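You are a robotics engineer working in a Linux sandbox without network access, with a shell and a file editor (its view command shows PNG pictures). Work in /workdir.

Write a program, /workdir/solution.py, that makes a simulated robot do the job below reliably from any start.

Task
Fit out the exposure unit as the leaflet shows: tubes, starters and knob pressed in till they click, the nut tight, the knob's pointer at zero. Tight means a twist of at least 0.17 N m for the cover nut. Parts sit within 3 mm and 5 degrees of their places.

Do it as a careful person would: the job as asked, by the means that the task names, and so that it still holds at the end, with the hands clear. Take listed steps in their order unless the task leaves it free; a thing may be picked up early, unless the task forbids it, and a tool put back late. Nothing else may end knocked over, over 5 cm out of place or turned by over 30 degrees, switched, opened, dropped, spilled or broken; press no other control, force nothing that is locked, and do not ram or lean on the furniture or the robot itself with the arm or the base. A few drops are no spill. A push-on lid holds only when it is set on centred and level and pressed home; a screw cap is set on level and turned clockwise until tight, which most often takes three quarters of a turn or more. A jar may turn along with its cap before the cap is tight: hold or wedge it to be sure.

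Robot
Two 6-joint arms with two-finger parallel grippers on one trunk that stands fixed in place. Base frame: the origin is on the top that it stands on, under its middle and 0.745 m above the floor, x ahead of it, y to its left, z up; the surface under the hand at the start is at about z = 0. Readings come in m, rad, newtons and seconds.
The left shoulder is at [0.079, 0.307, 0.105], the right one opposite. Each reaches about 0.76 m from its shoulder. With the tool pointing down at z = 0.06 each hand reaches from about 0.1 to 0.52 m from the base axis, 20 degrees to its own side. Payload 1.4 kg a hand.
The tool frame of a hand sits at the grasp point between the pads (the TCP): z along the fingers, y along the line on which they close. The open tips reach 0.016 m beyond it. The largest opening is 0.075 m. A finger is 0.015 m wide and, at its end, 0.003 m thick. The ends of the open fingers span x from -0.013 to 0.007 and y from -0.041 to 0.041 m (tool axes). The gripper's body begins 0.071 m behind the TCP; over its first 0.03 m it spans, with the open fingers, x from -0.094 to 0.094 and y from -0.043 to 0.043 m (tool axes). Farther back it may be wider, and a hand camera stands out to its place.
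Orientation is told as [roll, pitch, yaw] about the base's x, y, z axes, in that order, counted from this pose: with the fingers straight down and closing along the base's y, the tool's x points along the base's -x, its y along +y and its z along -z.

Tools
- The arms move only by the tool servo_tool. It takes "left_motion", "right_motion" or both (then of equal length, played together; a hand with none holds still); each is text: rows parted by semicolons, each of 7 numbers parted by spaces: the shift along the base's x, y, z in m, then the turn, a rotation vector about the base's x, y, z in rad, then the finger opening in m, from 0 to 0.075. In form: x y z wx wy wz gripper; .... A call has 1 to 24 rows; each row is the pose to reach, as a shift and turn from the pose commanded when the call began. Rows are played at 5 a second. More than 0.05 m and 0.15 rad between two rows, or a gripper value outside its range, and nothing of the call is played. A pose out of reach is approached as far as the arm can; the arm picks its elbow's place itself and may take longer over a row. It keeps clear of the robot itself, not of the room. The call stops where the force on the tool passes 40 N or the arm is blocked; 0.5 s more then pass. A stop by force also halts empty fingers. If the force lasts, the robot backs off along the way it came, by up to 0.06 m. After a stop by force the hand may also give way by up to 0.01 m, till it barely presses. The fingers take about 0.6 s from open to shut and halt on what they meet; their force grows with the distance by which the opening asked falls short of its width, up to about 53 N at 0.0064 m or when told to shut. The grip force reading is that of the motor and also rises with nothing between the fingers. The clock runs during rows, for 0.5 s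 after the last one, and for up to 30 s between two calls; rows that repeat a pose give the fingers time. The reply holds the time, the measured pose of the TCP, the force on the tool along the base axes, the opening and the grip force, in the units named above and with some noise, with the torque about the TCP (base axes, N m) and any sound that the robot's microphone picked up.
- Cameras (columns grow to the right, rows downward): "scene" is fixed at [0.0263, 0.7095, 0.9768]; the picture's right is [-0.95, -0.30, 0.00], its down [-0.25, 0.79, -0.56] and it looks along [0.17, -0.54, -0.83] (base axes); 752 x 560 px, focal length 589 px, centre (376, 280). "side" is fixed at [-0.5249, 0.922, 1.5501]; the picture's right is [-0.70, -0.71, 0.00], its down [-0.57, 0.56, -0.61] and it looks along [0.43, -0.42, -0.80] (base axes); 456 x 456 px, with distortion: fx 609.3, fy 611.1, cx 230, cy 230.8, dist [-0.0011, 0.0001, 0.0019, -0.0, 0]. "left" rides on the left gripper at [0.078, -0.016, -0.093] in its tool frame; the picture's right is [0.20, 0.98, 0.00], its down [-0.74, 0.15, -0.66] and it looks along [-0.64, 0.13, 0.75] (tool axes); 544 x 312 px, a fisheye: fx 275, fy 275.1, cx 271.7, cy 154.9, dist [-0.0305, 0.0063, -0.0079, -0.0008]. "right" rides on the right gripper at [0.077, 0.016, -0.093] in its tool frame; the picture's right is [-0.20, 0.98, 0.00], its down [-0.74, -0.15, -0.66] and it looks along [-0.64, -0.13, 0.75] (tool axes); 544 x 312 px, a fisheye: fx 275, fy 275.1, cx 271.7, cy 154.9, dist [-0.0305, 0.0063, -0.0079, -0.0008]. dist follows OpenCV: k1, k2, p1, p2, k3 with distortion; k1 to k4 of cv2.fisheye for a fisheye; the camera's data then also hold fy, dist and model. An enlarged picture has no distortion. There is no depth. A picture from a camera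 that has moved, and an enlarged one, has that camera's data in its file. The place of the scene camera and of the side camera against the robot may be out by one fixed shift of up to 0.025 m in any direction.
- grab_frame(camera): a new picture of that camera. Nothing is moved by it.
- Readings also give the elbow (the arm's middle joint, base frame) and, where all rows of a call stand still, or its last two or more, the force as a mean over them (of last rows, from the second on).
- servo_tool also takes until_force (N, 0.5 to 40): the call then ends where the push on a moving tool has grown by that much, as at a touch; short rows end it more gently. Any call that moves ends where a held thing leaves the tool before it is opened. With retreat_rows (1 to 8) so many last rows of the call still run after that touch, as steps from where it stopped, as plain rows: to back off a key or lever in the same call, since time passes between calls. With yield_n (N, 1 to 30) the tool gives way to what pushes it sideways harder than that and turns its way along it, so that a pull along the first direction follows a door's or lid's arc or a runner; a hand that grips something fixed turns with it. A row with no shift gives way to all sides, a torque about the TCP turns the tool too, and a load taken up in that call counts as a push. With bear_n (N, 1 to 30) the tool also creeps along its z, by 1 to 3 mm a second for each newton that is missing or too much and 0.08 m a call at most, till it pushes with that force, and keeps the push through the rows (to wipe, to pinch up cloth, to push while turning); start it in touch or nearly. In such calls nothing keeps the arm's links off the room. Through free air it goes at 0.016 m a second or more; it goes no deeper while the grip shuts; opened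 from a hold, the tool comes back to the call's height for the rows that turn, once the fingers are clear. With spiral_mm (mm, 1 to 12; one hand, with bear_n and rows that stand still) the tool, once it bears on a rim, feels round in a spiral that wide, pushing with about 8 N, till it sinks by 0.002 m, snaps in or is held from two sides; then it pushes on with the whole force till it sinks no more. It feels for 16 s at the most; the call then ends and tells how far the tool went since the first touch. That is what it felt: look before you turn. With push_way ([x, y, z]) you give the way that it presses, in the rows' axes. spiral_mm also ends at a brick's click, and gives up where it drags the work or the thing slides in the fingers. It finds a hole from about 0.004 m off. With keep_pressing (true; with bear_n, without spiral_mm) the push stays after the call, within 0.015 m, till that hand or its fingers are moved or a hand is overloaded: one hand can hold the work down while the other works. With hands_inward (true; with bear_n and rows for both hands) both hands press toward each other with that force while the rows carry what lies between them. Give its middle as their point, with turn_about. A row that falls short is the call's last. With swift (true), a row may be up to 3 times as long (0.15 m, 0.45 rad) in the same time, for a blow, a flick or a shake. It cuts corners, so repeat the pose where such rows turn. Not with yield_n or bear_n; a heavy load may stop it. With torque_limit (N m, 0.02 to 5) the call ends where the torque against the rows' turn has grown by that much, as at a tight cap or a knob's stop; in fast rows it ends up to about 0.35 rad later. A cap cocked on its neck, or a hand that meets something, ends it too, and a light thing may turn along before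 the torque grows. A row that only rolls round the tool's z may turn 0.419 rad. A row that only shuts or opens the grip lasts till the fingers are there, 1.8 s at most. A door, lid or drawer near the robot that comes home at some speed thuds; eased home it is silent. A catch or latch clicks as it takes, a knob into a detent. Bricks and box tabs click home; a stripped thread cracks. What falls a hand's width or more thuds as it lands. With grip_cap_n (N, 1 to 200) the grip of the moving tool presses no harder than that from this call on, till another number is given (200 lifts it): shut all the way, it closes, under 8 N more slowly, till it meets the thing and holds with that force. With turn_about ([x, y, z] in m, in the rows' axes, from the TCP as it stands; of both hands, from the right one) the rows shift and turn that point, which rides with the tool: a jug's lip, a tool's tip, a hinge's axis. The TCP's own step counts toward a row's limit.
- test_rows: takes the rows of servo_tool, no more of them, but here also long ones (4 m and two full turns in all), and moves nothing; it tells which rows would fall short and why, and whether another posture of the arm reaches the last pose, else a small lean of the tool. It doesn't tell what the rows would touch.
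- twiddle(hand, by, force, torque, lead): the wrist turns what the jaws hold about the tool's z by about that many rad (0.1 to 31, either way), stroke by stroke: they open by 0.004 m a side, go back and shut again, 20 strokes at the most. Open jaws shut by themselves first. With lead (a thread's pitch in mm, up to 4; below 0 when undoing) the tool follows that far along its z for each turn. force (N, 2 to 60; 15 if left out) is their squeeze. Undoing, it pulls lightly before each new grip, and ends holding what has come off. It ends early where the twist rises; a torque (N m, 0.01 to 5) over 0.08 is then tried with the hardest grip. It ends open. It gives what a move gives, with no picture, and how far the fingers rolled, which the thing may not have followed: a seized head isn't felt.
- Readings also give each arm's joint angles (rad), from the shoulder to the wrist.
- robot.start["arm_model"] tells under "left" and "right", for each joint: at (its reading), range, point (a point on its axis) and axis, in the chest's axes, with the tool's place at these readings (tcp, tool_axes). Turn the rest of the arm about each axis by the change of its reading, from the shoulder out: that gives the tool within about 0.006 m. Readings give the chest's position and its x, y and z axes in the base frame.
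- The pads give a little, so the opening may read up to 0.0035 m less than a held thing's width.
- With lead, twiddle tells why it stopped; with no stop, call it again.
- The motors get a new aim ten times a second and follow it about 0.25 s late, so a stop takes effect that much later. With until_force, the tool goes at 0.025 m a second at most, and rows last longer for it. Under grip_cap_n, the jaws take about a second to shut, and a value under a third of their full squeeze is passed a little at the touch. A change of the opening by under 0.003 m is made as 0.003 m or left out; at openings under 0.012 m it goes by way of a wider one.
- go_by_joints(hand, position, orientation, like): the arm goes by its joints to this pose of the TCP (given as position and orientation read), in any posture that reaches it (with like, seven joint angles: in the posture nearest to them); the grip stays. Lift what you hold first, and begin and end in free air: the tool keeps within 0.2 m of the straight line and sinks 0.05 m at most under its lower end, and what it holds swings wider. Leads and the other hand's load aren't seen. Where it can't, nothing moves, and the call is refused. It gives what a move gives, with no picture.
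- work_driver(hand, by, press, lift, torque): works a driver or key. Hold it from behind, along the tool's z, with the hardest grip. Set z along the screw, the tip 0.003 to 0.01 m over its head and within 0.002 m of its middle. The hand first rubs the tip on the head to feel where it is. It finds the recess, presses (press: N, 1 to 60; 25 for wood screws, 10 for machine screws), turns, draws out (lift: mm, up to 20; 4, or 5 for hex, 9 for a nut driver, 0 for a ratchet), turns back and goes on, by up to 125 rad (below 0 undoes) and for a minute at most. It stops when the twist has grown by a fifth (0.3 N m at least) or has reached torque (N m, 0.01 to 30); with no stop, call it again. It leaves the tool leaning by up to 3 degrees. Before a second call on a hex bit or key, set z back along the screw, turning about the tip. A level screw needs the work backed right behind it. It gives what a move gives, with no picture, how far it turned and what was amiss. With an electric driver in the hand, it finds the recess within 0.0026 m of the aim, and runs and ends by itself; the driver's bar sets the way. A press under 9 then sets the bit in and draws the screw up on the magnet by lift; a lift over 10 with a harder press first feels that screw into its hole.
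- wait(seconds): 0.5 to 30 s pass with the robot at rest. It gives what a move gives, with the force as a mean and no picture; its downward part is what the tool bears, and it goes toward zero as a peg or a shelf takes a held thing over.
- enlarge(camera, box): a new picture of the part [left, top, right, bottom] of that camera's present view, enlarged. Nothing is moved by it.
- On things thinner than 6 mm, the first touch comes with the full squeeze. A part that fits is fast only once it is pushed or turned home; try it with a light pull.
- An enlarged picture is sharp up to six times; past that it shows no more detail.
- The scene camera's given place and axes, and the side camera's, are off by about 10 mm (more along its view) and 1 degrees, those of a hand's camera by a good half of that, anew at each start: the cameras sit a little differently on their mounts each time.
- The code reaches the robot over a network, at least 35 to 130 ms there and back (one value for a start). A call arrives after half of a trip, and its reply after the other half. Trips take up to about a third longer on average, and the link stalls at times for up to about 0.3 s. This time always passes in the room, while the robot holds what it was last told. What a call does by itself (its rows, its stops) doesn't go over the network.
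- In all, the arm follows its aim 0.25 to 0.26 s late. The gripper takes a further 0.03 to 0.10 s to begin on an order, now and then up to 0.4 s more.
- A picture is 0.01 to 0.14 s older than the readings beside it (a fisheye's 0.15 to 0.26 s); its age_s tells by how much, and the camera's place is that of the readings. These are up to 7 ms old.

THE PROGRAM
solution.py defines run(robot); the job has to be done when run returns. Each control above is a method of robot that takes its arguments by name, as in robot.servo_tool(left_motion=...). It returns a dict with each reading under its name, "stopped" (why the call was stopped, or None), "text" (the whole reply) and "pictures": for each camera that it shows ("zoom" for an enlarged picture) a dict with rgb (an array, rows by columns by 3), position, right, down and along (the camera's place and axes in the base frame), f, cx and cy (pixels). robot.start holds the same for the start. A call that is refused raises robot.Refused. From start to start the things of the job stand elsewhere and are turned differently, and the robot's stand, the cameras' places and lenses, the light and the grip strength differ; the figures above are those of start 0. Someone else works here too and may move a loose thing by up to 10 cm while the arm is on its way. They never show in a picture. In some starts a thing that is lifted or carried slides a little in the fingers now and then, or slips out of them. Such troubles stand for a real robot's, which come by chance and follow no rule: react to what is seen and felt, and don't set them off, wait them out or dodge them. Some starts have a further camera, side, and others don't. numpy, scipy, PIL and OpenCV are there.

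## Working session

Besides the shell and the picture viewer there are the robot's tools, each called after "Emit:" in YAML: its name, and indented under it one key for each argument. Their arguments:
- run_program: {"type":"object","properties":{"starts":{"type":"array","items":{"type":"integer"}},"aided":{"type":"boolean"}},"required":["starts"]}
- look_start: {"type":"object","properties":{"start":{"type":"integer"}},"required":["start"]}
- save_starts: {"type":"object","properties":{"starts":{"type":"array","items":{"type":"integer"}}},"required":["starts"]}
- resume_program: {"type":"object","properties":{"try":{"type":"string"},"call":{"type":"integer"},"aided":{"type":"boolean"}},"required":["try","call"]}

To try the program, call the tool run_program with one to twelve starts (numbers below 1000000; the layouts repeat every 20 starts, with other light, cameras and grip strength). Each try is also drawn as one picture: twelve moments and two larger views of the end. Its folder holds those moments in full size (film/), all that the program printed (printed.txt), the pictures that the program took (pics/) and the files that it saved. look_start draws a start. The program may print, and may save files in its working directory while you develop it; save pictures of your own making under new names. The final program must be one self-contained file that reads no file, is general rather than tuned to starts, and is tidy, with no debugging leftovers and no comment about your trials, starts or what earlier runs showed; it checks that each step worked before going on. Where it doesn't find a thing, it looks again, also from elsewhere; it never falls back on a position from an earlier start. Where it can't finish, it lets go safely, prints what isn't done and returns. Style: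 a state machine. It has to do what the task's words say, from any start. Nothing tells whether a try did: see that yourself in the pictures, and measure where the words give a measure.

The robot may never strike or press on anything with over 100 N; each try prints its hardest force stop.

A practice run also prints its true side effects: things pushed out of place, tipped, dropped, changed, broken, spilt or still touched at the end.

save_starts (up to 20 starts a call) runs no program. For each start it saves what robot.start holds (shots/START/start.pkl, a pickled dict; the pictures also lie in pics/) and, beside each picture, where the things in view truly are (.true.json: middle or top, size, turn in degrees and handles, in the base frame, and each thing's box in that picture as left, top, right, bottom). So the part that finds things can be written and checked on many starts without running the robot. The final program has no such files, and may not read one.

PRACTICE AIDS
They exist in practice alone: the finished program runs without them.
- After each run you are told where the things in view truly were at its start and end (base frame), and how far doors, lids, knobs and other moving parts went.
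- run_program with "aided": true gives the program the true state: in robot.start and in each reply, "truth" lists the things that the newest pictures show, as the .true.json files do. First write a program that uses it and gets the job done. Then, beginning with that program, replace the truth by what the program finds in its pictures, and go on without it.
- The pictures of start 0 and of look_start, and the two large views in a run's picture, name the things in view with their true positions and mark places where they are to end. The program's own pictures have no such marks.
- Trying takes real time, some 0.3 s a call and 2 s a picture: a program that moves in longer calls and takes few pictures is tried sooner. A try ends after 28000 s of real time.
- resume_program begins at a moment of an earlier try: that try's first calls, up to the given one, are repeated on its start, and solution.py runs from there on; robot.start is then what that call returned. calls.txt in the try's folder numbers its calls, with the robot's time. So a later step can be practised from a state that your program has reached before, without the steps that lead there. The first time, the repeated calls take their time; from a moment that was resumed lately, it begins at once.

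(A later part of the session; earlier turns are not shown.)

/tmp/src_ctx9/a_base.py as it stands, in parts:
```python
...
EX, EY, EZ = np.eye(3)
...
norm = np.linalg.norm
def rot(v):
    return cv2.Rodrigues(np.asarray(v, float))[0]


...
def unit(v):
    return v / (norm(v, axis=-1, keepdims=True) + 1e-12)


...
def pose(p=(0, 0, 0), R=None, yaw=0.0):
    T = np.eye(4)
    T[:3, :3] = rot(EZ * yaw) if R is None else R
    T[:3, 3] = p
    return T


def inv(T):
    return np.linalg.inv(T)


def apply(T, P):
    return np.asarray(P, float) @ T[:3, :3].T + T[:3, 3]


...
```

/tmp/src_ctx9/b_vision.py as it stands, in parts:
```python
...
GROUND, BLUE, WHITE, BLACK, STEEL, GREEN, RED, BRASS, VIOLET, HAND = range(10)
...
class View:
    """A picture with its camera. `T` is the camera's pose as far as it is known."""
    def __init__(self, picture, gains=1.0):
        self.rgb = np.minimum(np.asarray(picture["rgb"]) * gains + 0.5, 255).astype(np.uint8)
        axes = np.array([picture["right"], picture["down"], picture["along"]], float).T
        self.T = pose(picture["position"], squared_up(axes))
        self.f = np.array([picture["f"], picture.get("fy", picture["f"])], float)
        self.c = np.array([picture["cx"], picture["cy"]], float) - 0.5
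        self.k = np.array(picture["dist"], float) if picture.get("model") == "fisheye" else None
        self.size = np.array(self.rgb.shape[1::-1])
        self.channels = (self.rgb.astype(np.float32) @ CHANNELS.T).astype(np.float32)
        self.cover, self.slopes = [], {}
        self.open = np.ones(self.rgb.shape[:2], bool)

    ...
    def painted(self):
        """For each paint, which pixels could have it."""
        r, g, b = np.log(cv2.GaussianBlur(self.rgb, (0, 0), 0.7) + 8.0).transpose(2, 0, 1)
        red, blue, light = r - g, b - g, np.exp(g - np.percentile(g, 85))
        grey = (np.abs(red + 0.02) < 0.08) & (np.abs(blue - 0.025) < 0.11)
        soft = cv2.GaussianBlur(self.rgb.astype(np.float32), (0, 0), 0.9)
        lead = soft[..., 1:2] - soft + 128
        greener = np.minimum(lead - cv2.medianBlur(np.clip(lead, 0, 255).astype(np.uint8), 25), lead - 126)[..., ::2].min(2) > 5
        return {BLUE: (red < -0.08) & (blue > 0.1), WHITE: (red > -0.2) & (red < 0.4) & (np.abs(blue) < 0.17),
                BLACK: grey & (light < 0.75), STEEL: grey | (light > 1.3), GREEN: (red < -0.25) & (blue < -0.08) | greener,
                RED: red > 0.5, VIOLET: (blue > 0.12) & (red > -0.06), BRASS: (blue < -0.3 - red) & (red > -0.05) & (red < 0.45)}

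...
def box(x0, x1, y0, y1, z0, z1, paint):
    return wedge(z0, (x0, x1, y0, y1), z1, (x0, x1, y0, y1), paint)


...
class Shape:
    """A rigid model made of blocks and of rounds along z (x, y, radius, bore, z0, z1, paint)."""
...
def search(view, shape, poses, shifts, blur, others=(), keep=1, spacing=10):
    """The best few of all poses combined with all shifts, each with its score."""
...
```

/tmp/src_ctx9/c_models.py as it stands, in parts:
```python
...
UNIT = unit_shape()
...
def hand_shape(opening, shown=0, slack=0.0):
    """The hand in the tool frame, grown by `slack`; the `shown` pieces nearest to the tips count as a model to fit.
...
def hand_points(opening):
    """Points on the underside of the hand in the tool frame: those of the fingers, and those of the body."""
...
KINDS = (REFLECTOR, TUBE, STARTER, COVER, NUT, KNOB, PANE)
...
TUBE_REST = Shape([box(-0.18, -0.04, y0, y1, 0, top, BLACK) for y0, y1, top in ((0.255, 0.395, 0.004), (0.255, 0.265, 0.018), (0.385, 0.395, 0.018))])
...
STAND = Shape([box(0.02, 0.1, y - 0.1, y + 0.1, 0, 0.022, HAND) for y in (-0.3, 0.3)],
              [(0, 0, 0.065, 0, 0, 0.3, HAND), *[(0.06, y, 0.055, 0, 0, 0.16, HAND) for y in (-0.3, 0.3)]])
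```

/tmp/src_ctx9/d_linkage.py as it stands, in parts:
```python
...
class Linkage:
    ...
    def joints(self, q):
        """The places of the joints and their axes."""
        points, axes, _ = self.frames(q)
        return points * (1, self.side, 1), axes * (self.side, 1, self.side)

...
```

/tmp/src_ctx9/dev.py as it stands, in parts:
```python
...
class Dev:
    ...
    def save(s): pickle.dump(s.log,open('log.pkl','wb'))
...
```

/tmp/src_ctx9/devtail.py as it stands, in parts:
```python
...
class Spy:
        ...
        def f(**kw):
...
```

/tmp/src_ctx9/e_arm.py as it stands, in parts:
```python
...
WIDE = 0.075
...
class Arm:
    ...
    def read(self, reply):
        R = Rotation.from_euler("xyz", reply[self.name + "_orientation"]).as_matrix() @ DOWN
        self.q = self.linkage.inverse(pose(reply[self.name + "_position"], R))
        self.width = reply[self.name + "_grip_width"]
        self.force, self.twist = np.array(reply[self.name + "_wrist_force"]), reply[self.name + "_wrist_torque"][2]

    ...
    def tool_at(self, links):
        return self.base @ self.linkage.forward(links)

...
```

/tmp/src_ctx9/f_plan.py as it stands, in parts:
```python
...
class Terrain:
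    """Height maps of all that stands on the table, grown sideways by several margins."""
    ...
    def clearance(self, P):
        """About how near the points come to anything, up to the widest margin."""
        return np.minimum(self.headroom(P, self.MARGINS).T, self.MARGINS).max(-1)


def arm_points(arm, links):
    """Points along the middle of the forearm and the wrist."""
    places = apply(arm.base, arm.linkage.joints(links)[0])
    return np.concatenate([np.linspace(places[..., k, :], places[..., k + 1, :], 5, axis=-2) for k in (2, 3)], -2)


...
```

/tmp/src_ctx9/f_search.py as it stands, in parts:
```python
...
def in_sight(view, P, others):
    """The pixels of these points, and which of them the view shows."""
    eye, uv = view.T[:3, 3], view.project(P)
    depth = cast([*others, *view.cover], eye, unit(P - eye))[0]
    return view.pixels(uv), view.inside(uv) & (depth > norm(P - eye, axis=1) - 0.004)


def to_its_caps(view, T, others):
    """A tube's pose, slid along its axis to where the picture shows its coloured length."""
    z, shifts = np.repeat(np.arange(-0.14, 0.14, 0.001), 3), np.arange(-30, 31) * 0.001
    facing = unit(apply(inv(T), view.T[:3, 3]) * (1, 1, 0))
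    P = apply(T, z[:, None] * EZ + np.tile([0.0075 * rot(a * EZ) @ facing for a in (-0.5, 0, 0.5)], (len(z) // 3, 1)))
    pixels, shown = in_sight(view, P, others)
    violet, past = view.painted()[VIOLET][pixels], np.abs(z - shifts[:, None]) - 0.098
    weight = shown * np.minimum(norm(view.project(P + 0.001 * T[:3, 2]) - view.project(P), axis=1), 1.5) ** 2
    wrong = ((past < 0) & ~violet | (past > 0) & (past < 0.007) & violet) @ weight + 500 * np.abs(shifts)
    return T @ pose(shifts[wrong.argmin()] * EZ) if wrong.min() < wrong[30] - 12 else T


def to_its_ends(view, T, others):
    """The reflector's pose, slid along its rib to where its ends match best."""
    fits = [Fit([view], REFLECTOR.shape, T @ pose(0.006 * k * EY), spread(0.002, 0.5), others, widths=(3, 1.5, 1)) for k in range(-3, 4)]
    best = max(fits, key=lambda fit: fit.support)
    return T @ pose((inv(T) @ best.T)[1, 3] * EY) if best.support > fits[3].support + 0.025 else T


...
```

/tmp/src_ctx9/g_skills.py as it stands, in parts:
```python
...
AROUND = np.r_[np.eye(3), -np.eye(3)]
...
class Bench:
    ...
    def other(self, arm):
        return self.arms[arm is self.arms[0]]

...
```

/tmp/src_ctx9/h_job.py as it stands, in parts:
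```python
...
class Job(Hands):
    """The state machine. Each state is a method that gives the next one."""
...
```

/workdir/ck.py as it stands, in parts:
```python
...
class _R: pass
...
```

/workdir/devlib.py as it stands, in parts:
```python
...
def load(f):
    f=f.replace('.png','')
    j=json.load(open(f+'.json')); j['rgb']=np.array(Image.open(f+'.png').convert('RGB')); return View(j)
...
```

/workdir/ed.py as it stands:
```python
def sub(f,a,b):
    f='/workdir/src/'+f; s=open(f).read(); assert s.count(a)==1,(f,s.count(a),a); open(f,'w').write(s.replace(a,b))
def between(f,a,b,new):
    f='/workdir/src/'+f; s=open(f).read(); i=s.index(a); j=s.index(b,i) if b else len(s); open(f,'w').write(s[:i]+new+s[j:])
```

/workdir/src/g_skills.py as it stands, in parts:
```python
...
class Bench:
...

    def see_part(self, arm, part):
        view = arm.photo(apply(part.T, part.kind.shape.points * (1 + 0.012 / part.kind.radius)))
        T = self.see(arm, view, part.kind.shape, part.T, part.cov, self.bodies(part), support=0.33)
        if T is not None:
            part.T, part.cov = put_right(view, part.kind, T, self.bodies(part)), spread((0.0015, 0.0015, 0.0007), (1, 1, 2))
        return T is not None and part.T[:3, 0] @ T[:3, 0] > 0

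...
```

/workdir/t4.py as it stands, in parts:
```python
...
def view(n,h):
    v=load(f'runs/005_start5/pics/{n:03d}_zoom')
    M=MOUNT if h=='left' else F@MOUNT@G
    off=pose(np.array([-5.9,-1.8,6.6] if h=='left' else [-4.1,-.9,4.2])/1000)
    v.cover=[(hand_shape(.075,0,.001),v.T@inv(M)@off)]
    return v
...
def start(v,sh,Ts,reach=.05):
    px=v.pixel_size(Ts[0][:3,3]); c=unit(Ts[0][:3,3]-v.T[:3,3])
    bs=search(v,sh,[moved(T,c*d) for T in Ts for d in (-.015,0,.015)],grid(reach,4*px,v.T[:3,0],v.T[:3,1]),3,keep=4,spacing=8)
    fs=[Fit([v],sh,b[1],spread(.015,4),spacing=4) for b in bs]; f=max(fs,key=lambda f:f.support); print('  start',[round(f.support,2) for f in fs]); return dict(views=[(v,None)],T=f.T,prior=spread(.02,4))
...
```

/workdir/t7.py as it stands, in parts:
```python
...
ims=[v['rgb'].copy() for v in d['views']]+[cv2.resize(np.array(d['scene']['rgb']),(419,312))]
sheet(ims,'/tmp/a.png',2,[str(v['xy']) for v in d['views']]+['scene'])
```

```bash
cd /workdir; cat > /tmp/trows.py <<'EOF'
exec(open('/workdir/ck.py').read())
r=_R(); r.start=pickle.load(open('/workdir/shots/0/start.pkl','rb'))
job=Job(r); L,R=job.arms
for a in job.arms: a.terms[:]=0
out=pickle.load(open('/workdir/runs/017_start0/rows.pkl','rb'))
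from collections import Counter
S=[]
for name,path,text,oq in out:
    m=re.search(r'\(row (\d+): ([^;]*);',text)
    S.append((name,path,int(m.group(1))-1 if m else None,m.group(2) if m else text[:30],oq))
print(Counter((s[0],s[3]) for s in S))
fingers,body=hand_points(WIDE)
if __name__=='__main__':
  rows=[]
  for name,path,k,why,oq in S:
    a=L if name=='left' else R; o=job.other(a)
    if k is None or k<5: continue
    q=(path[k]+path[k-1])/2; T=a.tool_at(q); J=a.linkage.joints(q)[0]
    P=np.vstack([apply(T,fingers),apply(T,body)]); A=arm_points(a,q)
    if 'body' in why:
        dm=norm(P[:,:2],axis=1); ds=norm(P[:,:2]-(0.06,0.3*a.side),axis=1); do=norm(P[:,:2]-(0.06,-0.3*a.side),axis=1)
        rows.append((0,name[0],'mast hand %.0f (z %.0f) arm %.0f | own %.0f (z %.0f) arm %.0f| oth %.0f | minx %.0f'%(dm.min()*1e3,P[dm.argmin(),2]*1e3,norm(A[:,:2],axis=1).min()*1e3,ds.min()*1e3,P[ds.argmin(),2]*1e3,norm(A[5:,:2]-(0.06,0.3*a.side),axis=1).min()*1e3,do.min()*1e3,P[:,0].min()*1e3),(T[:3,3]*1e3).round(0),(J[4]*1e3).round(0),q.round(1)))
  for x in rows[::3]: print(*x[1:])
EOF
python3 /tmp/trows.py
```

```text
Counter({('right', 'every row is in reach'): 215, ('left', 'every row is in reach'): 178, ('right', "the arm would meet the robot's body"): 99, ('left', "the arm would meet the robot's body"): 79, ('left', 'the arm would meet the other arm'): 39, ('left', 'joint 6 at its end (1 is at the shoulder)'): 20, ('right', 'the arm would meet the other arm'): 16, ('left', 'joint 4 at its end (1 is at the shoulder)'): 10, ('left', 'joint 4, 6 at its end (1 is at the shoulder)'): 4})
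l mast hand 196 (z 119) arm 190 | own 44 (z 200) arm 134| oth 461 | minx 95 [183. 264. 120.] [ 99. 172. 238.] [ 1.3 -0.5  2.4  1.4  2.2 -0.2]
l mast hand 8 (z 189) arm 167 | own 224 (z 75) arm 166| oth 248 | minx -15 [ 71. -12.  72.] [132. 103. 185.] [ 1.2 -0.3  2.6  0.2  1.2  1.7]
l mast hand 37 (z 72) arm 97 | own 284 (z 74) arm 361| oth 171 | minx -34 [ 63. -71.  16.] [104. -58. 183.] [1.4 0.4 1.7 1.  1.6 1.9]
l mast hand 92 (z 112) arm 203 | own 75 (z 74) arm 169| oth 347 | minx 69 [121. 114.  18.] [152. 135. 186.] [ 1.1 -0.3  2.5  0.7  1.2 -0.4]
l mast hand 255 (z 116) arm 304 | own 51 (z 140) arm 131| oth 529 | minx 105 [158. 351.  84.] [191. 291. 242.] [ 0.1 -0.5  2.4  1.4  2.2  1.5]
l mast hand 278 (z 96) arm 289 | own 82 (z 105) arm 130| oth 508 | minx 130 [264. 249.  79.] [202. 214. 235.] [ 0.5 -0.6  2.5  0.7  2.   0.1]
l mast hand 174 (z 137) arm 269 | own 78 (z 58) arm 59| oth 419 | minx 45 [150. 171.  37.] [125. 238. 194.] [ 0.8 -0.9  2.7  0.9  1.1 -1.4]
l mast hand 218 (z 131) arm 282 | own 53 (z 131) arm 121| oth 493 | minx 91 [171. 274.  77.] [161. 231. 243.] [ 0.6 -0.6  2.4  1.3  1.6 -1.2]
l mast hand 262 (z 114) arm 307 | own 64 (z 123) arm 151| oth 514 | minx 115 [177. 316.  67.] [207. 265. 228.] [ 0.2 -0.4  2.4  1.2  1.6 -0.9]
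l mast hand 224 (z 115) arm 286 | own 70 (z 102) arm 68| oth 488 | minx 127 [204. 272.  76.] [142. 248. 234.] [ 0.6 -0.9  2.6  1.   1.7 -1. ]
l mast hand 90 (z 101) arm 99 | own 355 (z 99) arm 434| oth 54 | minx 46 [ 122. -176.   48.] [ 118. -156.  219.] [1.4 0.7 1.2 0.9 1.7 0.3]
l mast hand 200 (z 148) arm 304 | own 57 (z 110) arm 78| oth 479 | minx 43 [162. 209.  65.] [161. 292. 216.] [ 0.1 -0.8  2.6  1.   1.2  0.4]
l mast hand 8 (z 134) arm 115 | own 220 (z 127) arm 285| oth 265 | minx 0 [120.  27.  75.] [113.  19. 247.] [1.4 0.1 1.9 1.2 1.9 1.5]
l mast hand 3 (z 149) arm 123 | own 269 (z 112) arm 348| oth 211 | minx -6 [ 93. -25.  58.] [134. -40. 224.] [1.4 0.3 1.7 1.1 1.6 1.1]
l mast hand 283 (z 126) arm 227 | own 60 (z 110) arm 135| oth 559 | minx 102 [168. 342.  35.] [162. 393. 199.] [-0.7 -0.5  2.6  1.   1.5  0.6]
l mast hand 179 (z 143) arm 253 | own 70 (z 89) arm 176| oth 447 | minx 104 [156. 247.  97.] [183. 174. 250.] [ 0.8 -0.3  2.2  1.4  1.6 -0.8]
l mast hand 175 (z 124) arm 249 | own 37 (z 146) arm 134| oth 440 | minx 84 [147. 242.  72.] [150. 199. 238.] [ 0.8 -0.5  2.4  1.2  1.6 -0.5]
l mast hand 48 (z 57) arm 121 | own 259 (z 93) arm 360| oth 259 | minx 47 [175.  19.  29.] [133. -52. 180.] [1.4 0.5 1.7 1.3 2.2 1.3]
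l mast hand 43 (z 78) arm 101 | own 197 (z 122) arm 337| oth 211 | minx 42 [106.  14.  27.] [106. -34. 192.] [1.4 0.3 1.9 1.  1.6 0.1]
l mast hand 124 (z 135) arm 275 | own 93 (z 74) arm 170| oth 388 | minx 53 [122. 164.  29.] [195. 197. 181.] [ 0.7 -0.3  2.5  1.1  1.4  1.3]
l mast hand 281 (z 138) arm 173 | own 39 (z 129) arm 81| oth 564 | minx 80 [150. 371.  76.] [123. 380. 246.] [-0.9 -0.8  2.5  1.2  1.5  0.5]
l mast hand 98 (z 124) arm 149 | own 66 (z 147) arm 179| oth 359 | minx 9 [102. 163.  55.] [ 85. 123. 222.] [ 1.4 -0.3  2.4  1.1  1.6 -0.6]
l mast hand 331 (z 150) arm 281 | own 59 (z 152) arm 195| oth 612 | minx 98 [191. 386.  65.] [241. 376. 230.] [-0.4 -0.3  2.3  1.1  1.7 -0. ]
l mast hand 5 (z 163) arm 111 | own 115 (z 127) arm 198| oth 297 | minx -11 [38. 65. 76.] [ 79.  79. 242.] [ 1.5 -0.3  2.3  0.8  1.3  0. ]
l mast hand 312 (z 206) arm 238 | own 57 (z 149) arm 152| oth 572 | minx 81 [165. 335.  93.] [159. 416. 245.] [-0.9 -0.4  2.3  1.4  1.4  1. ]
l mast hand 290 (z 119) arm 303 | own 66 (z 126) arm 111| oth 544 | minx 123 [254. 289. 100.] [199. 252. 259.] [ 0.3 -0.7  2.4  0.8  1.9  0.1]
l mast hand 226 (z 10) arm 117 | own 455 (z 108) arm 476| oth 82 | minx 115 [ 250. -196.   20.] [ 155. -182.  163.] [1.4 0.9 1.1 1.  2.4 1.6]
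r mast hand 261 (z 177) arm 280 | own 66 (z 121) arm 120| oth 495 | minx 113 [ 199. -265.   74.] [ 179. -327.  234.] [-0.2 -0.6  2.5  1.3  1.4  1.6]
r mast hand 244 (z 45) arm 122 | own 488 (z 52) arm 467| oth 72 | minx 92 [202. 256.  12.] [166. 192. 167.] [ 1.4  0.9  1.1  0.6  1.5 -1.2]
r mast hand 17 (z 94) arm 135 | own 298 (z 86) arm 250| oth 188 | minx 8 [119.  77.  49.] [135. -16. 193.] [1.3 0.  2.3 0.2 1.6 1.2]
r mast hand 8 (z 136) arm 135 | own 184 (z 115) arm 247| oth 286 | minx -11 [ 94. -50.  53.] [121. -61. 222.] [ 1.3 -0.   2.2  1.1  1.7  1.7]
r mast hand 136 (z 86) arm 191 | own 52 (z 133) arm 186| oth 381 | minx 92 [ 163. -182.   47.] [ 140. -129.  209.] [ 1.1 -0.3  2.4  1.   1.8 -0.2]
r mast hand 189 (z 133) arm 282 | own 60 (z 104) arm 158| oth 409 | minx 116 [ 180. -175.   46.] [ 203. -202.  215.] [ 0.6 -0.4  2.5  0.9  1.2 -0.5]
r mast hand 49 (z 27) arm 82 | own 201 (z 67) arm 228| oth 241 | minx 49 [171. -18.   2.] [ 70. -43. 139.] [ 1.5  0.1  2.5  0.2  2.  -0.9]
r mast hand 137 (z 74) arm 118 | own 391 (z 61) arm 425| oth 75 | minx 3 [ 96. 182.  30.] [144. 131. 187.] [1.4 0.6 1.4 0.9 1.5 1.8]
r mast hand 215 (z 87) arm 304 | own 71 (z 86) arm 88| oth 468 | minx 128 [ 203. -271.   39.] [ 157. -267.  205.] [ 0.3 -0.8  2.6  1.1  1.9  1.8]
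r mast hand 45 (z 72) arm 25 | own 321 (z 72) arm 318| oth 108 | minx -52 [ 42. 155.  76.] [ 13.  67. 221.] [ 1.7  0.2  1.9  0.2  1.7 -0.3]
r mast hand 215 (z 71) arm 206 | own 91 (z 81) arm 159| oth 444 | minx 100 [ 217. -246.   56.] [ 136. -160.  180.] [ 1.1 -0.3  2.5  1.1  2.  -1.2]
r mast hand 65 (z 115) arm 140 | own 122 (z 46) arm 141| oth 301 | minx 63 [139. -59.  36.] [  81. -115.  188.] [ 1.5 -0.4  2.6  0.3  1.9 -0.1]
r mast hand 322 (z 51) arm 357 | own 75 (z 101) arm 189| oth 592 | minx 92 [ 186. -312.   48.] [ 163. -458.  135.] [-1.   0.1  2.4  1.3  1.1  0.8]
r mast hand 107 (z 119) arm 246 | own 98 (z 41) arm 198| oth 369 | minx 49 [ 121. -172.   42.] [ 193. -153.  197.] [ 0.8 -0.1  2.3  1.3  1.6  1.5]
r mast hand 127 (z 165) arm 283 | own 72 (z 56) arm 102| oth 396 | minx 37 [ 111. -148.   46.] [ 153. -238.  186.] [ 0.6 -0.7  2.7  1.   1.2  1.5]
r mast hand 206 (z 182) arm 303 | own 61 (z 86) arm 155| oth 465 | minx 67 [ 136. -198.   54.] [ 214. -290.  177.] [ 0.1 -0.3  2.5  1.1  1.1  0.5]
r mast hand 305 (z 119) arm 186 | own 67 (z 67) arm 105| oth 567 | minx 90 [ 189. -356.   32.] [ 128. -396.  188.] [-1.  -0.7  2.7  0.9  1.3  1. ]
r mast hand 26 (z 100) arm 27 | own 209 (z 204) arm 311| oth 205 | minx 19 [142.  -7. 111.] [ 25.  12. 236.] [ 1.7  0.2  1.9  1.1  2.2 -0.7]
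r mast hand 146 (z 91) arm 272 | own 76 (z 36) arm 212| oth 394 | minx 81 [ 137. -210.   27.] [ 226. -168.  168.] [0.7 0.1 2.3 1.3 1.7 1.5]
r mast hand 198 (z 102) arm 205 | own 67 (z 111) arm 165| oth 445 | minx 63 [ 166. -258.   70.] [ 142. -156.  206.] [ 1.  -0.2  2.4  1.4  1.8 -1.1]
r mast hand 194 (z 19) arm 212 | own 65 (z 168) arm 221| oth 434 | minx 78 [ 146. -248.   48.] [ 179. -114.  150.] [1.  0.2 2.3 1.3 1.9 0.1]
r mast hand 183 (z 82) arm 214 | own 61 (z 86) arm 138| oth 440 | minx 72 [ 171. -239.   41.] [ 122. -177.  194.] [ 1.1 -0.5  2.6  1.1  1.8 -0.8]
r mast hand 60 (z 45) arm 91 | own 179 (z 38) arm 209| oth 231 | minx 54 [138.   3.  21.] [ 77. -49. 173.] [ 1.5 -0.1  2.5  0.1  2.   0.2]
r mast hand 298 (z 110) arm 268 | own 36 (z 104) arm 166| oth 573 | minx 92 [ 194. -347.   21.] [ 212. -379.  189.] [-0.5 -0.3  2.5  0.9  1.5  0.2]
r mast hand 237 (z 161) arm 305 | own 8 (z 142) arm 115| oth 517 | minx 38 [ 138. -270.   70.] [ 177. -284.  236.] [ 0.1 -0.6  2.5  1.3  1.5  0.3]
r mast hand 278 (z 177) arm 235 | own 41 (z 153) arm 141| oth 546 | minx 86 [ 161. -322.   73.] [ 170. -388.  232.] [-0.7 -0.5  2.4  1.3  1.4  0.4]
r mast hand 67 (z 11) arm 115 | own 184 (z 78) arm 296| oth 334 | minx 38 [ 171. -103.   19.] [115.  -9. 152.] [1.4 0.4 2.  1.3 2.3 1.6]
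r mast hand 293 (z 96) arm 306 | own 68 (z 82) arm 129| oth 545 | minx 120 [ 215. -328.   33.] [ 190. -284.  197.] [ 0.1 -0.5  2.6  1.1  1.6 -1.9]
r mast hand 55 (z 44) arm 10 | own 343 (z 51) arm 369| oth 134 | minx -41 [ 71. 115.  19.] [ -6.  81. 169.] [ 1.7  0.5  1.8  0.7  1.8 -1.2]
r mast hand 293 (z 193) arm 226 | own 67 (z 82) arm 126| oth 548 | minx 113 [ 208. -279.   69.] [ 145. -392.  182.] [-0.8 -0.5  2.6  1.1  1.   1. ]
r mast hand 248 (z 152) arm 293 | own 48 (z 153) arm 110| oth 472 | minx 95 [ 218. -229.  111.] [ 184. -233.  280.] [ 0.5 -0.7  2.3  1.   1.6 -0.1]
r mast hand 350 (z 17) arm 344 | own 65 (z 17) arm 198| oth 618 | minx 80 [ 157. -349.   19.] [ 163. -469.  142.] [-1.   0.1  2.4  1.1  1.4  0.7]
r mast hand 293 (z 193) arm 154 | own 41 (z 146) arm 83| oth 558 | minx 54 [ 159. -353.  107.] [ 103. -384.  266.] [-1.1 -0.8  2.4  1.4  1.4  0.9]
```

```bash
cd /workdir; cat > /tmp/trows2.py <<'EOF'
__name__='x'
exec(open('/tmp/trows.py').read())
def terr(a,oq,stand,grow):
    o=job.other(a); P=np.vstack([(apply(o.tool_at(oq),body)[:,None]+grow*AROUND).reshape(-1,3),(arm_points(o,oq)[:,None]+(0.045+grow/2)*AROUND).reshape(-1,3)])
    return Terrain(stand.pieces+[P])
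def st(m,lo,hi,top=0.12): return Shape([box(0.02, 0.1, y - 0.1, y + 0.1, 0, 0.022, HAND) for y in (-0.3, 0.3)],[(0, 0, m, 0, 0, 0.3, HAND), *[(0.06, y, r, 0, 0, z, HAND) for y in (-0.3, 0.3) for r,z in ((lo,top),(hi,0.17))]])
for label,stand,grow in [('now',STAND,0),('a',st(.07,.08,.07),0.02),('b',st(.075,.09,.075),0.035),('c',st(.075,.1,.08,.1),0.05)]:
    T={n:terr(a,[s[4] for s in S if s[0]==n][0],stand,grow) for n,a in (('left',L),('right',R))}
    res={}
    for name,path,k,why,oq in S:
        a=L if name=='left' else R
        if k is not None and (k<5 or 'joint' in why): continue
        q=path[-1] if k is None else (path[k]+path[k-1])/2; X=a.tool_at(q); t=T[name]
        c=min(t.clearance(apply(X,body)),t.clearance(apply(X,fingers)),t.clearance(arm_points(a,q))-0.026)
        res.setdefault(why[-10:],[]).append(c)
    print(label,{w:(len(c),[int((np.array(c)>x).sum()) for x in (0.0039,0.0079,0.0139,0.0239)]) for w,c in res.items()}, 'parked', [T[a.name].clearance(apply(a.tool_at(a.parked),body)) for a in (L,R)])
EOF
python3 /tmp/trows2.py; cat /tmp/rp.out; ls /tmp/rp/*/tube* | cut -d/ -f4 | uniq -c
```

```text
Counter({('right', 'every row is in reach'): 215, ('left', 'every row is in reach'): 178, ('right', "the arm would meet the robot's body"): 99, ('left', "the arm would meet the robot's body"): 79, ('left', 'the arm would meet the other arm'): 39, ('left', 'joint 6 at its end (1 is at the shoulder)'): 20, ('right', 'the arm would meet the other arm'): 16, ('left', 'joint 4 at its end (1 is at the shoulder)'): 10, ('left', 'joint 4, 6 at its end (1 is at the shoulder)'): 4})
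now {'s in reach': (393, [185, 159, 139, 92]), "bot's body": (178, [62, 38, 17, 5]), ' other arm': (55, [7, 5, 2, 0])} parked [np.float64(0.05), np.float64(0.05)]
a {'s in reach': (393, [134, 112, 89, 57]), "bot's body": (178, [5, 2, 1, 0]), ' other arm': (55, [1, 0, 0, 0])} parked [np.float64(0.04896395485264937), np.float64(0.048963954852649344)]
b {'s in reach': (393, [113, 96, 72, 44]), "bot's body": (178, [1, 0, 0, 0]), ' other arm': (55, [1, 0, 0, 0])} parked [np.float64(0.04896395485264937), np.float64(0.048963954852649344)]
c {'s in reach': (393, [100, 81, 62, 42]), "bot's body": (178, [0, 0, 0, 0]), ' other arm': (55, [1, 0, 0, 0])} parked [np.float64(0.04896395485264937), np.float64(0.048963954852649344)]
differs from 10
Setback: the fingers missed the reflector.
Setback: the right arm was stopped: stopped in row 6 (right hand): the held thing left the tool; the commanded pose is now the measured one.
Setback: something is under the right hand.
DIVERGED 88 servo_tool
Setback: something holds the left hand back.
Setback: the tube does not go in.
Setback: something holds the left hand back.
Setback: something holds the left hand back.
Setback: no way was found to grip the tube.
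Setback: something is under the left hand.
Setback: something holds the left hand back.
Setback: something is under the left hand.
Setback: no way was found to grip the tube.
Setback: the tube does not go in.
Setback: no way was found to grip the tube.
Not fitted: tube (2), starter (4), timer cover (1), nut (1), knob (1), pane (1)
calls 418 t 1009 cpu 183 mem 198
differs from 7
Setback: something is under the left hand.
DIVERGED 124 servo_tool
Setback: the reflector is not where it was.
Setback: something holds the left hand back.
Setback: the tube is not where it was.
Setback: something holds the left hand back.
Setback: something holds the left hand back.
Setback: something holds the left hand back.
Setback: the tube is not where it was.
Setback: the tube is not where it was.
Setback: something holds the left hand back.
Setback: something holds the left hand back.
Setback: the tube does not go in.
Setback: the tube does not go in.
Setback: something holds the left hand back.
Setback: the tube does not go in.
Setback: something holds the left hand back.
Setback: something holds the left hand back.
Setback: the tube does not go in.
differs from 5
Setback: the tube is not where it was.
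DIVERGED 151 grab_frame
      6 015_start45
     47 015_start49
     46 015_start50
     59 015_start51
     64 015_start54
     10 015_start56
      4 015_start57
     63 015_start58
```

```bash
cd /workdir; cat > tubes.py <<'EOF'
exec(open('/workdir/ck.py').read())
def sample(f):
    d=pickle.load(open(f,'rb'))
    v=View(dict(rgb=d['rgb'],position=(0,0,0),right=EX,down=EY,along=EZ,f=1,cx=0,cy=0)); v.T,v.f,v.c,v.k=d['VT'],d['f'],d['c'],d['k']
    v.cover=[(hand_shape(d['width'],slack=0.001),d['tool'])]
    d['view']=v; d['others']=[(UNIT if s=='UNIT' else TUBE_REST if s=='REST' else KINDS[s].shape,t) for s,t in d['others']]; d['tag']=f.split('/')[-2][-2:]+'_%d %s'%(d['n'],d['who'])
    return d
def strip(v,T,others):
    facing=unit(apply(inv(T),v.T[:3,3])*(1,1,0)); z=np.arange(-0.15,0.15,0.0004)
    P=apply(T,np.array([0.0078*rot(a*EZ)@facing for a in np.linspace(-1.1,1.1,17)])[:,None]+z[None,:,None]*EZ)
    px,sh=in_sight(v,P.reshape(-1,3),others); im=v.rgb[px].copy(); im[~sh]=(0,60,0); im=im.reshape(17,-1,3)
    for zz in (-0.106,-0.098,0.098,0.106): im[:3,int((zz+0.15)/0.0004)]=(255,0,0)
    return im
def sheet(ds,out):
    rows=[]
    for d in ds:
        im=np.zeros((20,950,3),np.uint8); im[:17,200:]=strip(d['view'],d['T'],d['others'])
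        cv2.putText(im,d['tag']+' %.0f'%((inv(d['T'])@d['T2'])[2,3]*1000),(0,13),0,0.42,(255,255,0)); rows.append(im)
    Image.fromarray(np.vstack(rows)).save(out)
FILES=sorted(glob.glob('/tmp/rp/*/tube*.pkl'))
if __name__=='__main__':
    ds=[sample(f) for f in FILES]
    sheet([d for d in ds if d['who']=='note'],'/tmp/a.png')
    sheet([d for d in ds if d['who']=='see_part'][::2][:55],'/tmp/b.png')
EOF
python3 tubes.py
```

```text
(no output)
```

View /tmp/a.png

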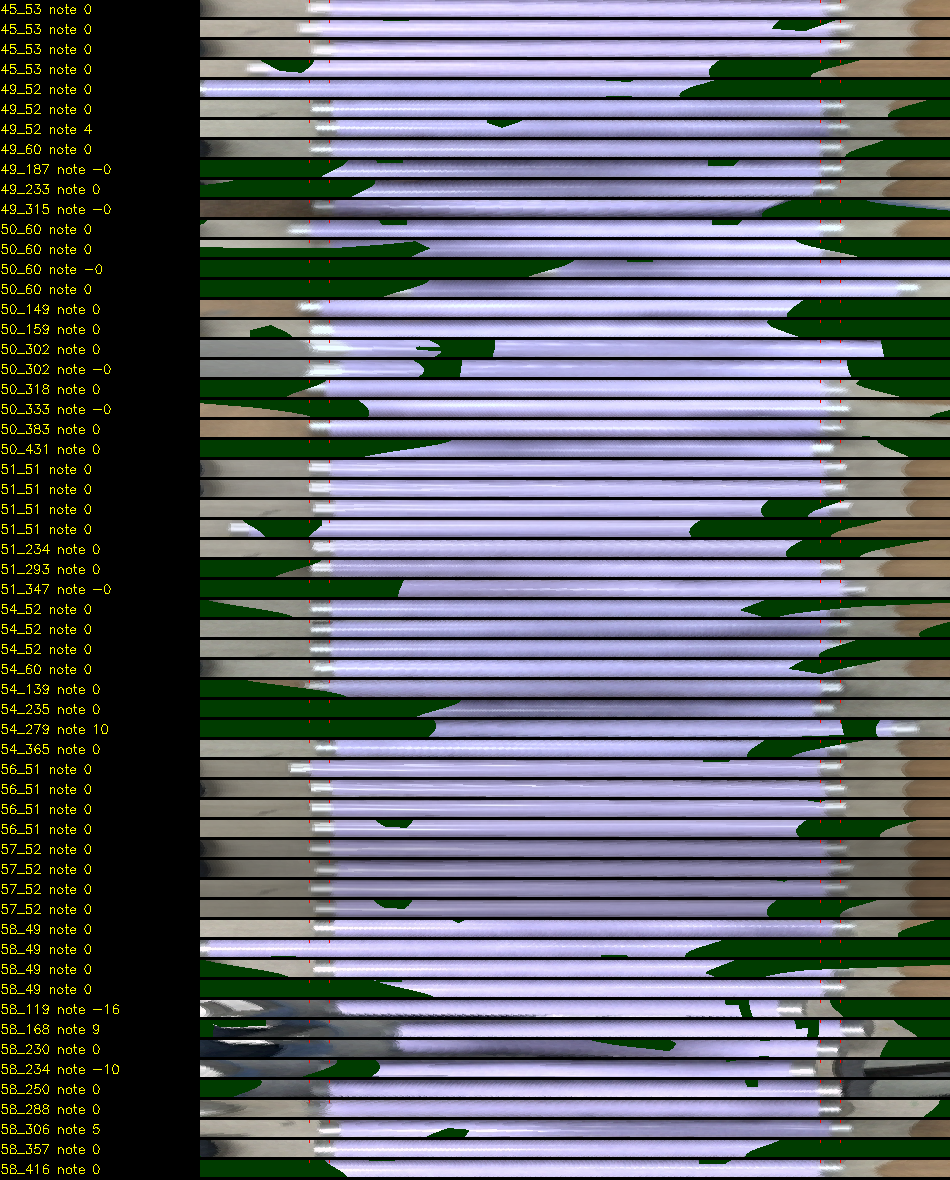

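View /tmp/b.png

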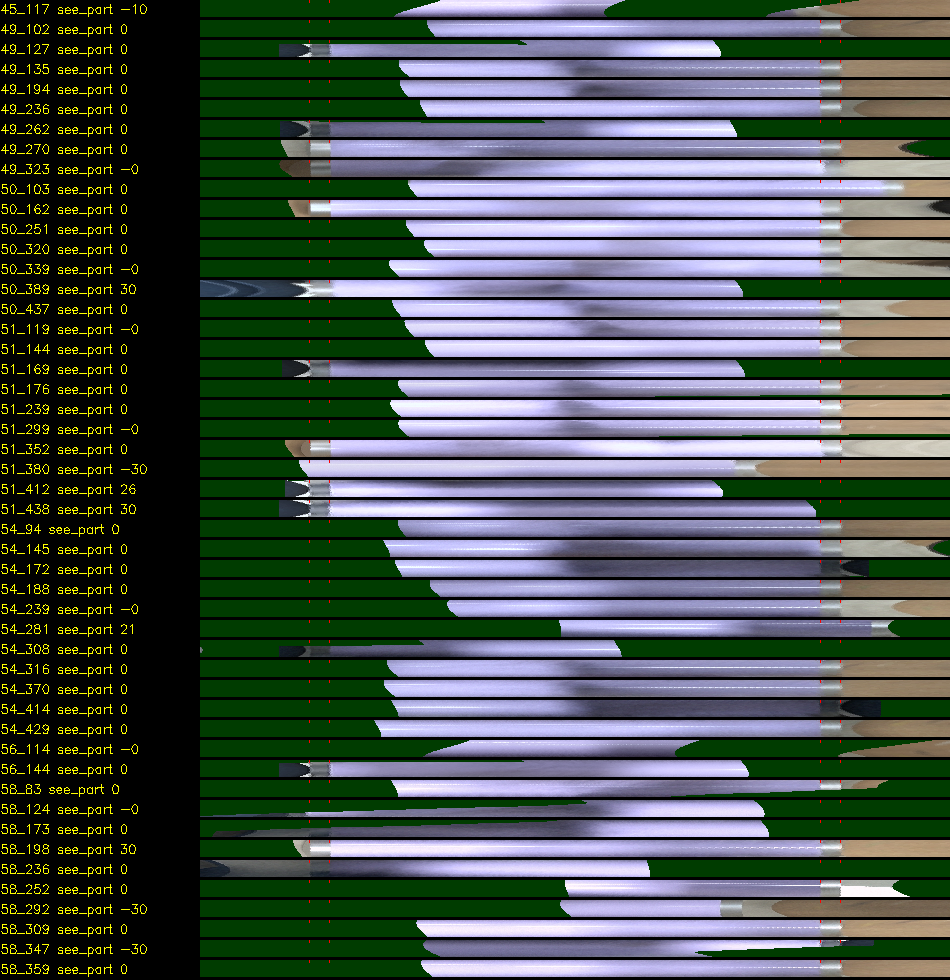

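```bash
cd /workdir; cat > /tmp/tp1.py <<'EOF'
__name__='x'
exec(open('/workdir/tubes.py').read())
for tag in ('start51/tube_0438','start58/tube_0198','start50/tube_0389','start54/tube_0414','start58/tube_0347'):
    d=sample([f for f in FILES if tag in f][0]); im=strip(d['view'],d['T'],d['others']); print(d['tag'],d['gains'],255*d['gains'])
    for z in (-0.11,-0.102,-0.09,-0.07,-0.04,0,0.04,0.09,0.102,0.11): print(z,*[im[r,int((z+0.15)/0.0004)] for r in (3,6,8,10,13)])
EOF
python3 /tmp/tp1.py
```

```text
51_438 see_part [0.9537 0.9888 1.0637] [243.1892 252.1365 271.2544]
-0.11 [38 43 51] [42 50 61] [44 51 63] [43 51 64] [42 47 61]
-0.102 [120 125 136] [105 113 128] [134 141 155] [142 149 164] [119 126 140]
-0.09 [153 151 197] [195 193 252] [236 231 255] [242 237 255] [227 221 255]
-0.07 [154 150 203] [218 215 255] [243 241 255] [243 247 255] [234 229 255]
-0.04 [141 139 188] [182 179 236] [216 212 255] [223 219 255] [198 193 250]
0 [ 88  88 120] [114 113 151] [145 139 181] [145 140 180] [134 129 166]
0.04 [ 90  88 122] [121 118 156] [155 151 198] [161 156 200] [141 136 177]
0.09 [108 107 145] [152 147 196] [184 180 235] [184 179 234] [158 154 202]
0.102 [ 0 60  0] [ 0 60  0] [ 0 60  0] [ 0 60  0] [ 0 60  0]
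0.11 [ 0 60  0] [ 0 60  0] [ 0 60  0] [ 0 60  0] [ 0 60  0]
58_198 see_part [1.0279 0.98   0.9933] [262.1018 249.9095 253.2963]
-0.11 [187 181 171] [180 172 164] [178 172 161] [179 173 163] [ 0 60  0]
-0.102 [163 166 170] [211 218 226] [255 250 253] [255 249 253] [169 169 175]
-0.09 [208 198 248] [242 232 253] [247 236 251] [250 240 253] [238 227 253]
-0.07 [206 200 251] [245 238 253] [247 235 253] [250 238 253] [224 214 253]
-0.04 [210 200 253] [255 250 253] [244 234 253] [239 230 253] [215 206 253]
0 [181 175 228] [218 213 253] [211 202 253] [207 199 253] [175 168 222]
0.04 [155 154 199] [171 164 215] [167 162 210] [156 151 196] [132 123 168]
0.09 [167 162 211] [187 183 231] [175 168 210] [170 166 214] [155 151 194]
0.102 [154 159 160] [216 223 232] [225 228 234] [164 166 168] [142 144 140]
0.11 [177 151 120] [176 148 116] [178 150 121] [182 153 121] [190 161 129]
50_389 see_part [0.9371 0.9983 1.0739] [238.962  254.572  273.8392]
-0.11 [114 120 122] [ 93  98 102] [39 50 61] [43 54 68] [41 48 59]
-0.102 [144 148 155] [165 170 176] [199 205 216] [239 249 255] [178 183 187]
-0.09 [206 203 255] [223 219 255] [231 227 255] [231 227 255] [227 222 255]
-0.07 [205 202 255] [224 220 255] [231 228 255] [234 228 255] [226 221 255]
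-0.04 [164 159 208] [153 146 194] [148 142 188] [141 136 176] [140 134 172]
0 [156 152 204] [135 131 184] [126 125 173] [119 116 160] [125 121 161]
0.04 [163 160 214] [180 178 233] [173 171 226] [168 165 218] [158 154 200]
0.09 [ 0 60  0] [ 0 60  0] [ 0 60  0] [ 0 60  0] [ 0 60  0]
0.102 [ 0 60  0] [ 0 60  0] [ 0 60  0] [ 0 60  0] [ 0 60  0]
0.11 [ 0 60  0] [ 0 60  0] [ 0 60  0] [ 0 60  0] [ 0 60  0]
54_414 see_part [0.9517 0.9991 1.0544] [242.6957 254.7827 268.8601]
-0.11 [ 0 60  0] [ 0 60  0] [ 0 60  0] [ 0 60  0] [ 0 60  0]
-0.102 [ 0 60  0] [ 0 60  0] [ 0 60  0] [ 0 60  0] [ 0 60  0]
-0.09 [ 0 60  0] [ 0 60  0] [ 0 60  0] [ 0 60  0] [ 0 60  0]
-0.07 [175 174 226] [207 210 244] [186 184 237] [179 179 228] [146 146 188]
-0.04 [180 180 231] [202 204 241] [185 185 238] [175 174 227] [137 137 180]
0 [108 107 146] [113 113 152] [111 110 149] [107 107 147] [100  97 134]
0.04 [70 70 94] [72 71 90] [73 71 94] [74 73 97] [ 75  72 100]
0.09 [70 67 90] [73 71 93] [74 72 95] [ 75  76 100] [72 71 97]
0.102 [36 40 46] [38 42 47] [44 48 54] [40 45 52] [60 62 62]
0.11 [14 19 23] [13 18 22] [10 14 19] [10 14 16] [58 61 61]
58_347 see_part [1.0279 0.98   0.9933] [262.1018 249.9095 253.2963]
-0.11 [ 0 60  0] [ 0 60  0] [ 0 60  0] [ 0 60  0] [ 0 60  0]
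-0.102 [ 0 60  0] [ 0 60  0] [ 0 60  0] [ 0 60  0] [ 0 60  0]
-0.09 [ 0 60  0] [ 0 60  0] [ 0 60  0] [ 0 60  0] [ 0 60  0]
-0.07 [ 0 60  0] [ 0 60  0] [ 0 60  0] [ 0 60  0] [ 0 60  0]
-0.04 [102  97 131] [120 117 156] [130 125 167] [117 115 154] [105 102 144]
0 [ 99  96 125] [120 116 154] [119 114 156] [115 110 149] [107 102 144]
0.04 [152 148 190] [170 163 215] [173 165 217] [165 158 209] [147 145 187]
0.09 [209 202 248] [227 221 251] [ 0 60  0] [ 0 60  0] [ 0 60  0]
0.102 [111 115 129] [119 125 136] [ 0 60  0] [ 0 60  0] [ 0 60  0]
0.11 [38 45 56] [ 0 60  0] [ 0 60  0] [ 0 60  0] [ 0 60  0]
```

```bash
cd /workdir; python3 - <<'EOF'
from ed import *
sub('b_vision.py','''        self.rgb = np.minimum(np.asarray(picture["rgb"]) * gains + 0.5, 255).astype(np.uint8)
''','''        self.rgb = np.minimum(np.asarray(picture["rgb"]) * gains + 0.5, 255).astype(np.uint8)
        self.blown = np.maximum(self.rgb, picture["rgb"])[..., 2] > 250
''')
sub('b_vision.py','''RED: red > 0.5, VIOLET: (blue > 0.12) & (red > -0.06), BRASS: (blue < -0.3 - red) & (red > -0.05) & (red < 0.45)}''',
'''RED: red > 0.5, VIOLET: (blue > 0.1) & (red > 0.14 - blue) & (red > -0.08) | self.blown,
                BRASS: (blue < -0.3 - red) & (red > -0.05) & (red < 0.45)}''')
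between('f_search.py','def to_its_caps','def to_its_ends','''def to_its_caps(view, T, others):
    """A tube's pose, slid along its axis to where the picture shows its coloured length."""
    z, shifts = np.arange(-170, 171) * 0.001, np.arange(-60, 61) * 0.001
    facing = unit(apply(inv(T), view.T[:3, 3]) * (1, 1, 0))
    lines = [z[:, None] * EZ + 0.0075 * rot(a * EZ) @ facing for a in np.linspace(-0.9, 0.9, 5)]
    pixels, shown = in_sight(view, apply(T, np.vstack(lines)), others)
    shown &= ~view.blown[pixels]
    violet = (shown & view.painted()[VIOLET][pixels]).reshape(len(lines), -1).any(0)
    plain = (shown.reshape(len(lines), -1).sum(0) > 1) & ~violet
    wrong = np.where(np.abs(z - shifts[:, None]) < 0.098, plain, violet).sum(1) + 100 * np.abs(shifts)
    return T @ pose(shifts[wrong.argmin()] * EZ) if wrong.min() < wrong[len(shifts) // 2] - 4 else T


''')
EOF
cat > /tmp/tp2.py <<'EOF'
__name__='x'
exec(open('/workdir/tubes.py').read())
ds=[]
for f in FILES:
    d=sample(f); v=d['view']; v.blown=np.maximum(v.rgb[...,2],v.rgb[...,2]/d['gains'][2])>250
    d['old']=(inv(d['T'])@d['T2'])[2,3]; d['T2']=to_its_caps(v,d['T'],d['others']); d['new']=(inv(d['T'])@d['T2'])[2,3]; ds.append(d)
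ch=[d for d in ds if abs(d['new'])>1e-4]; print(len(ds),len(ch),sum(abs(d['old'])>1e-4 for d in ds))
sheet(ch[:60],'/tmp/a.png'); sheet([d for d in ds if abs(d['new'])<1e-4 and abs(d['old'])>1e-4][:60],'/tmp/b.png')
EOF
python3 /tmp/tp2.py
```

```text
302 73 86
```

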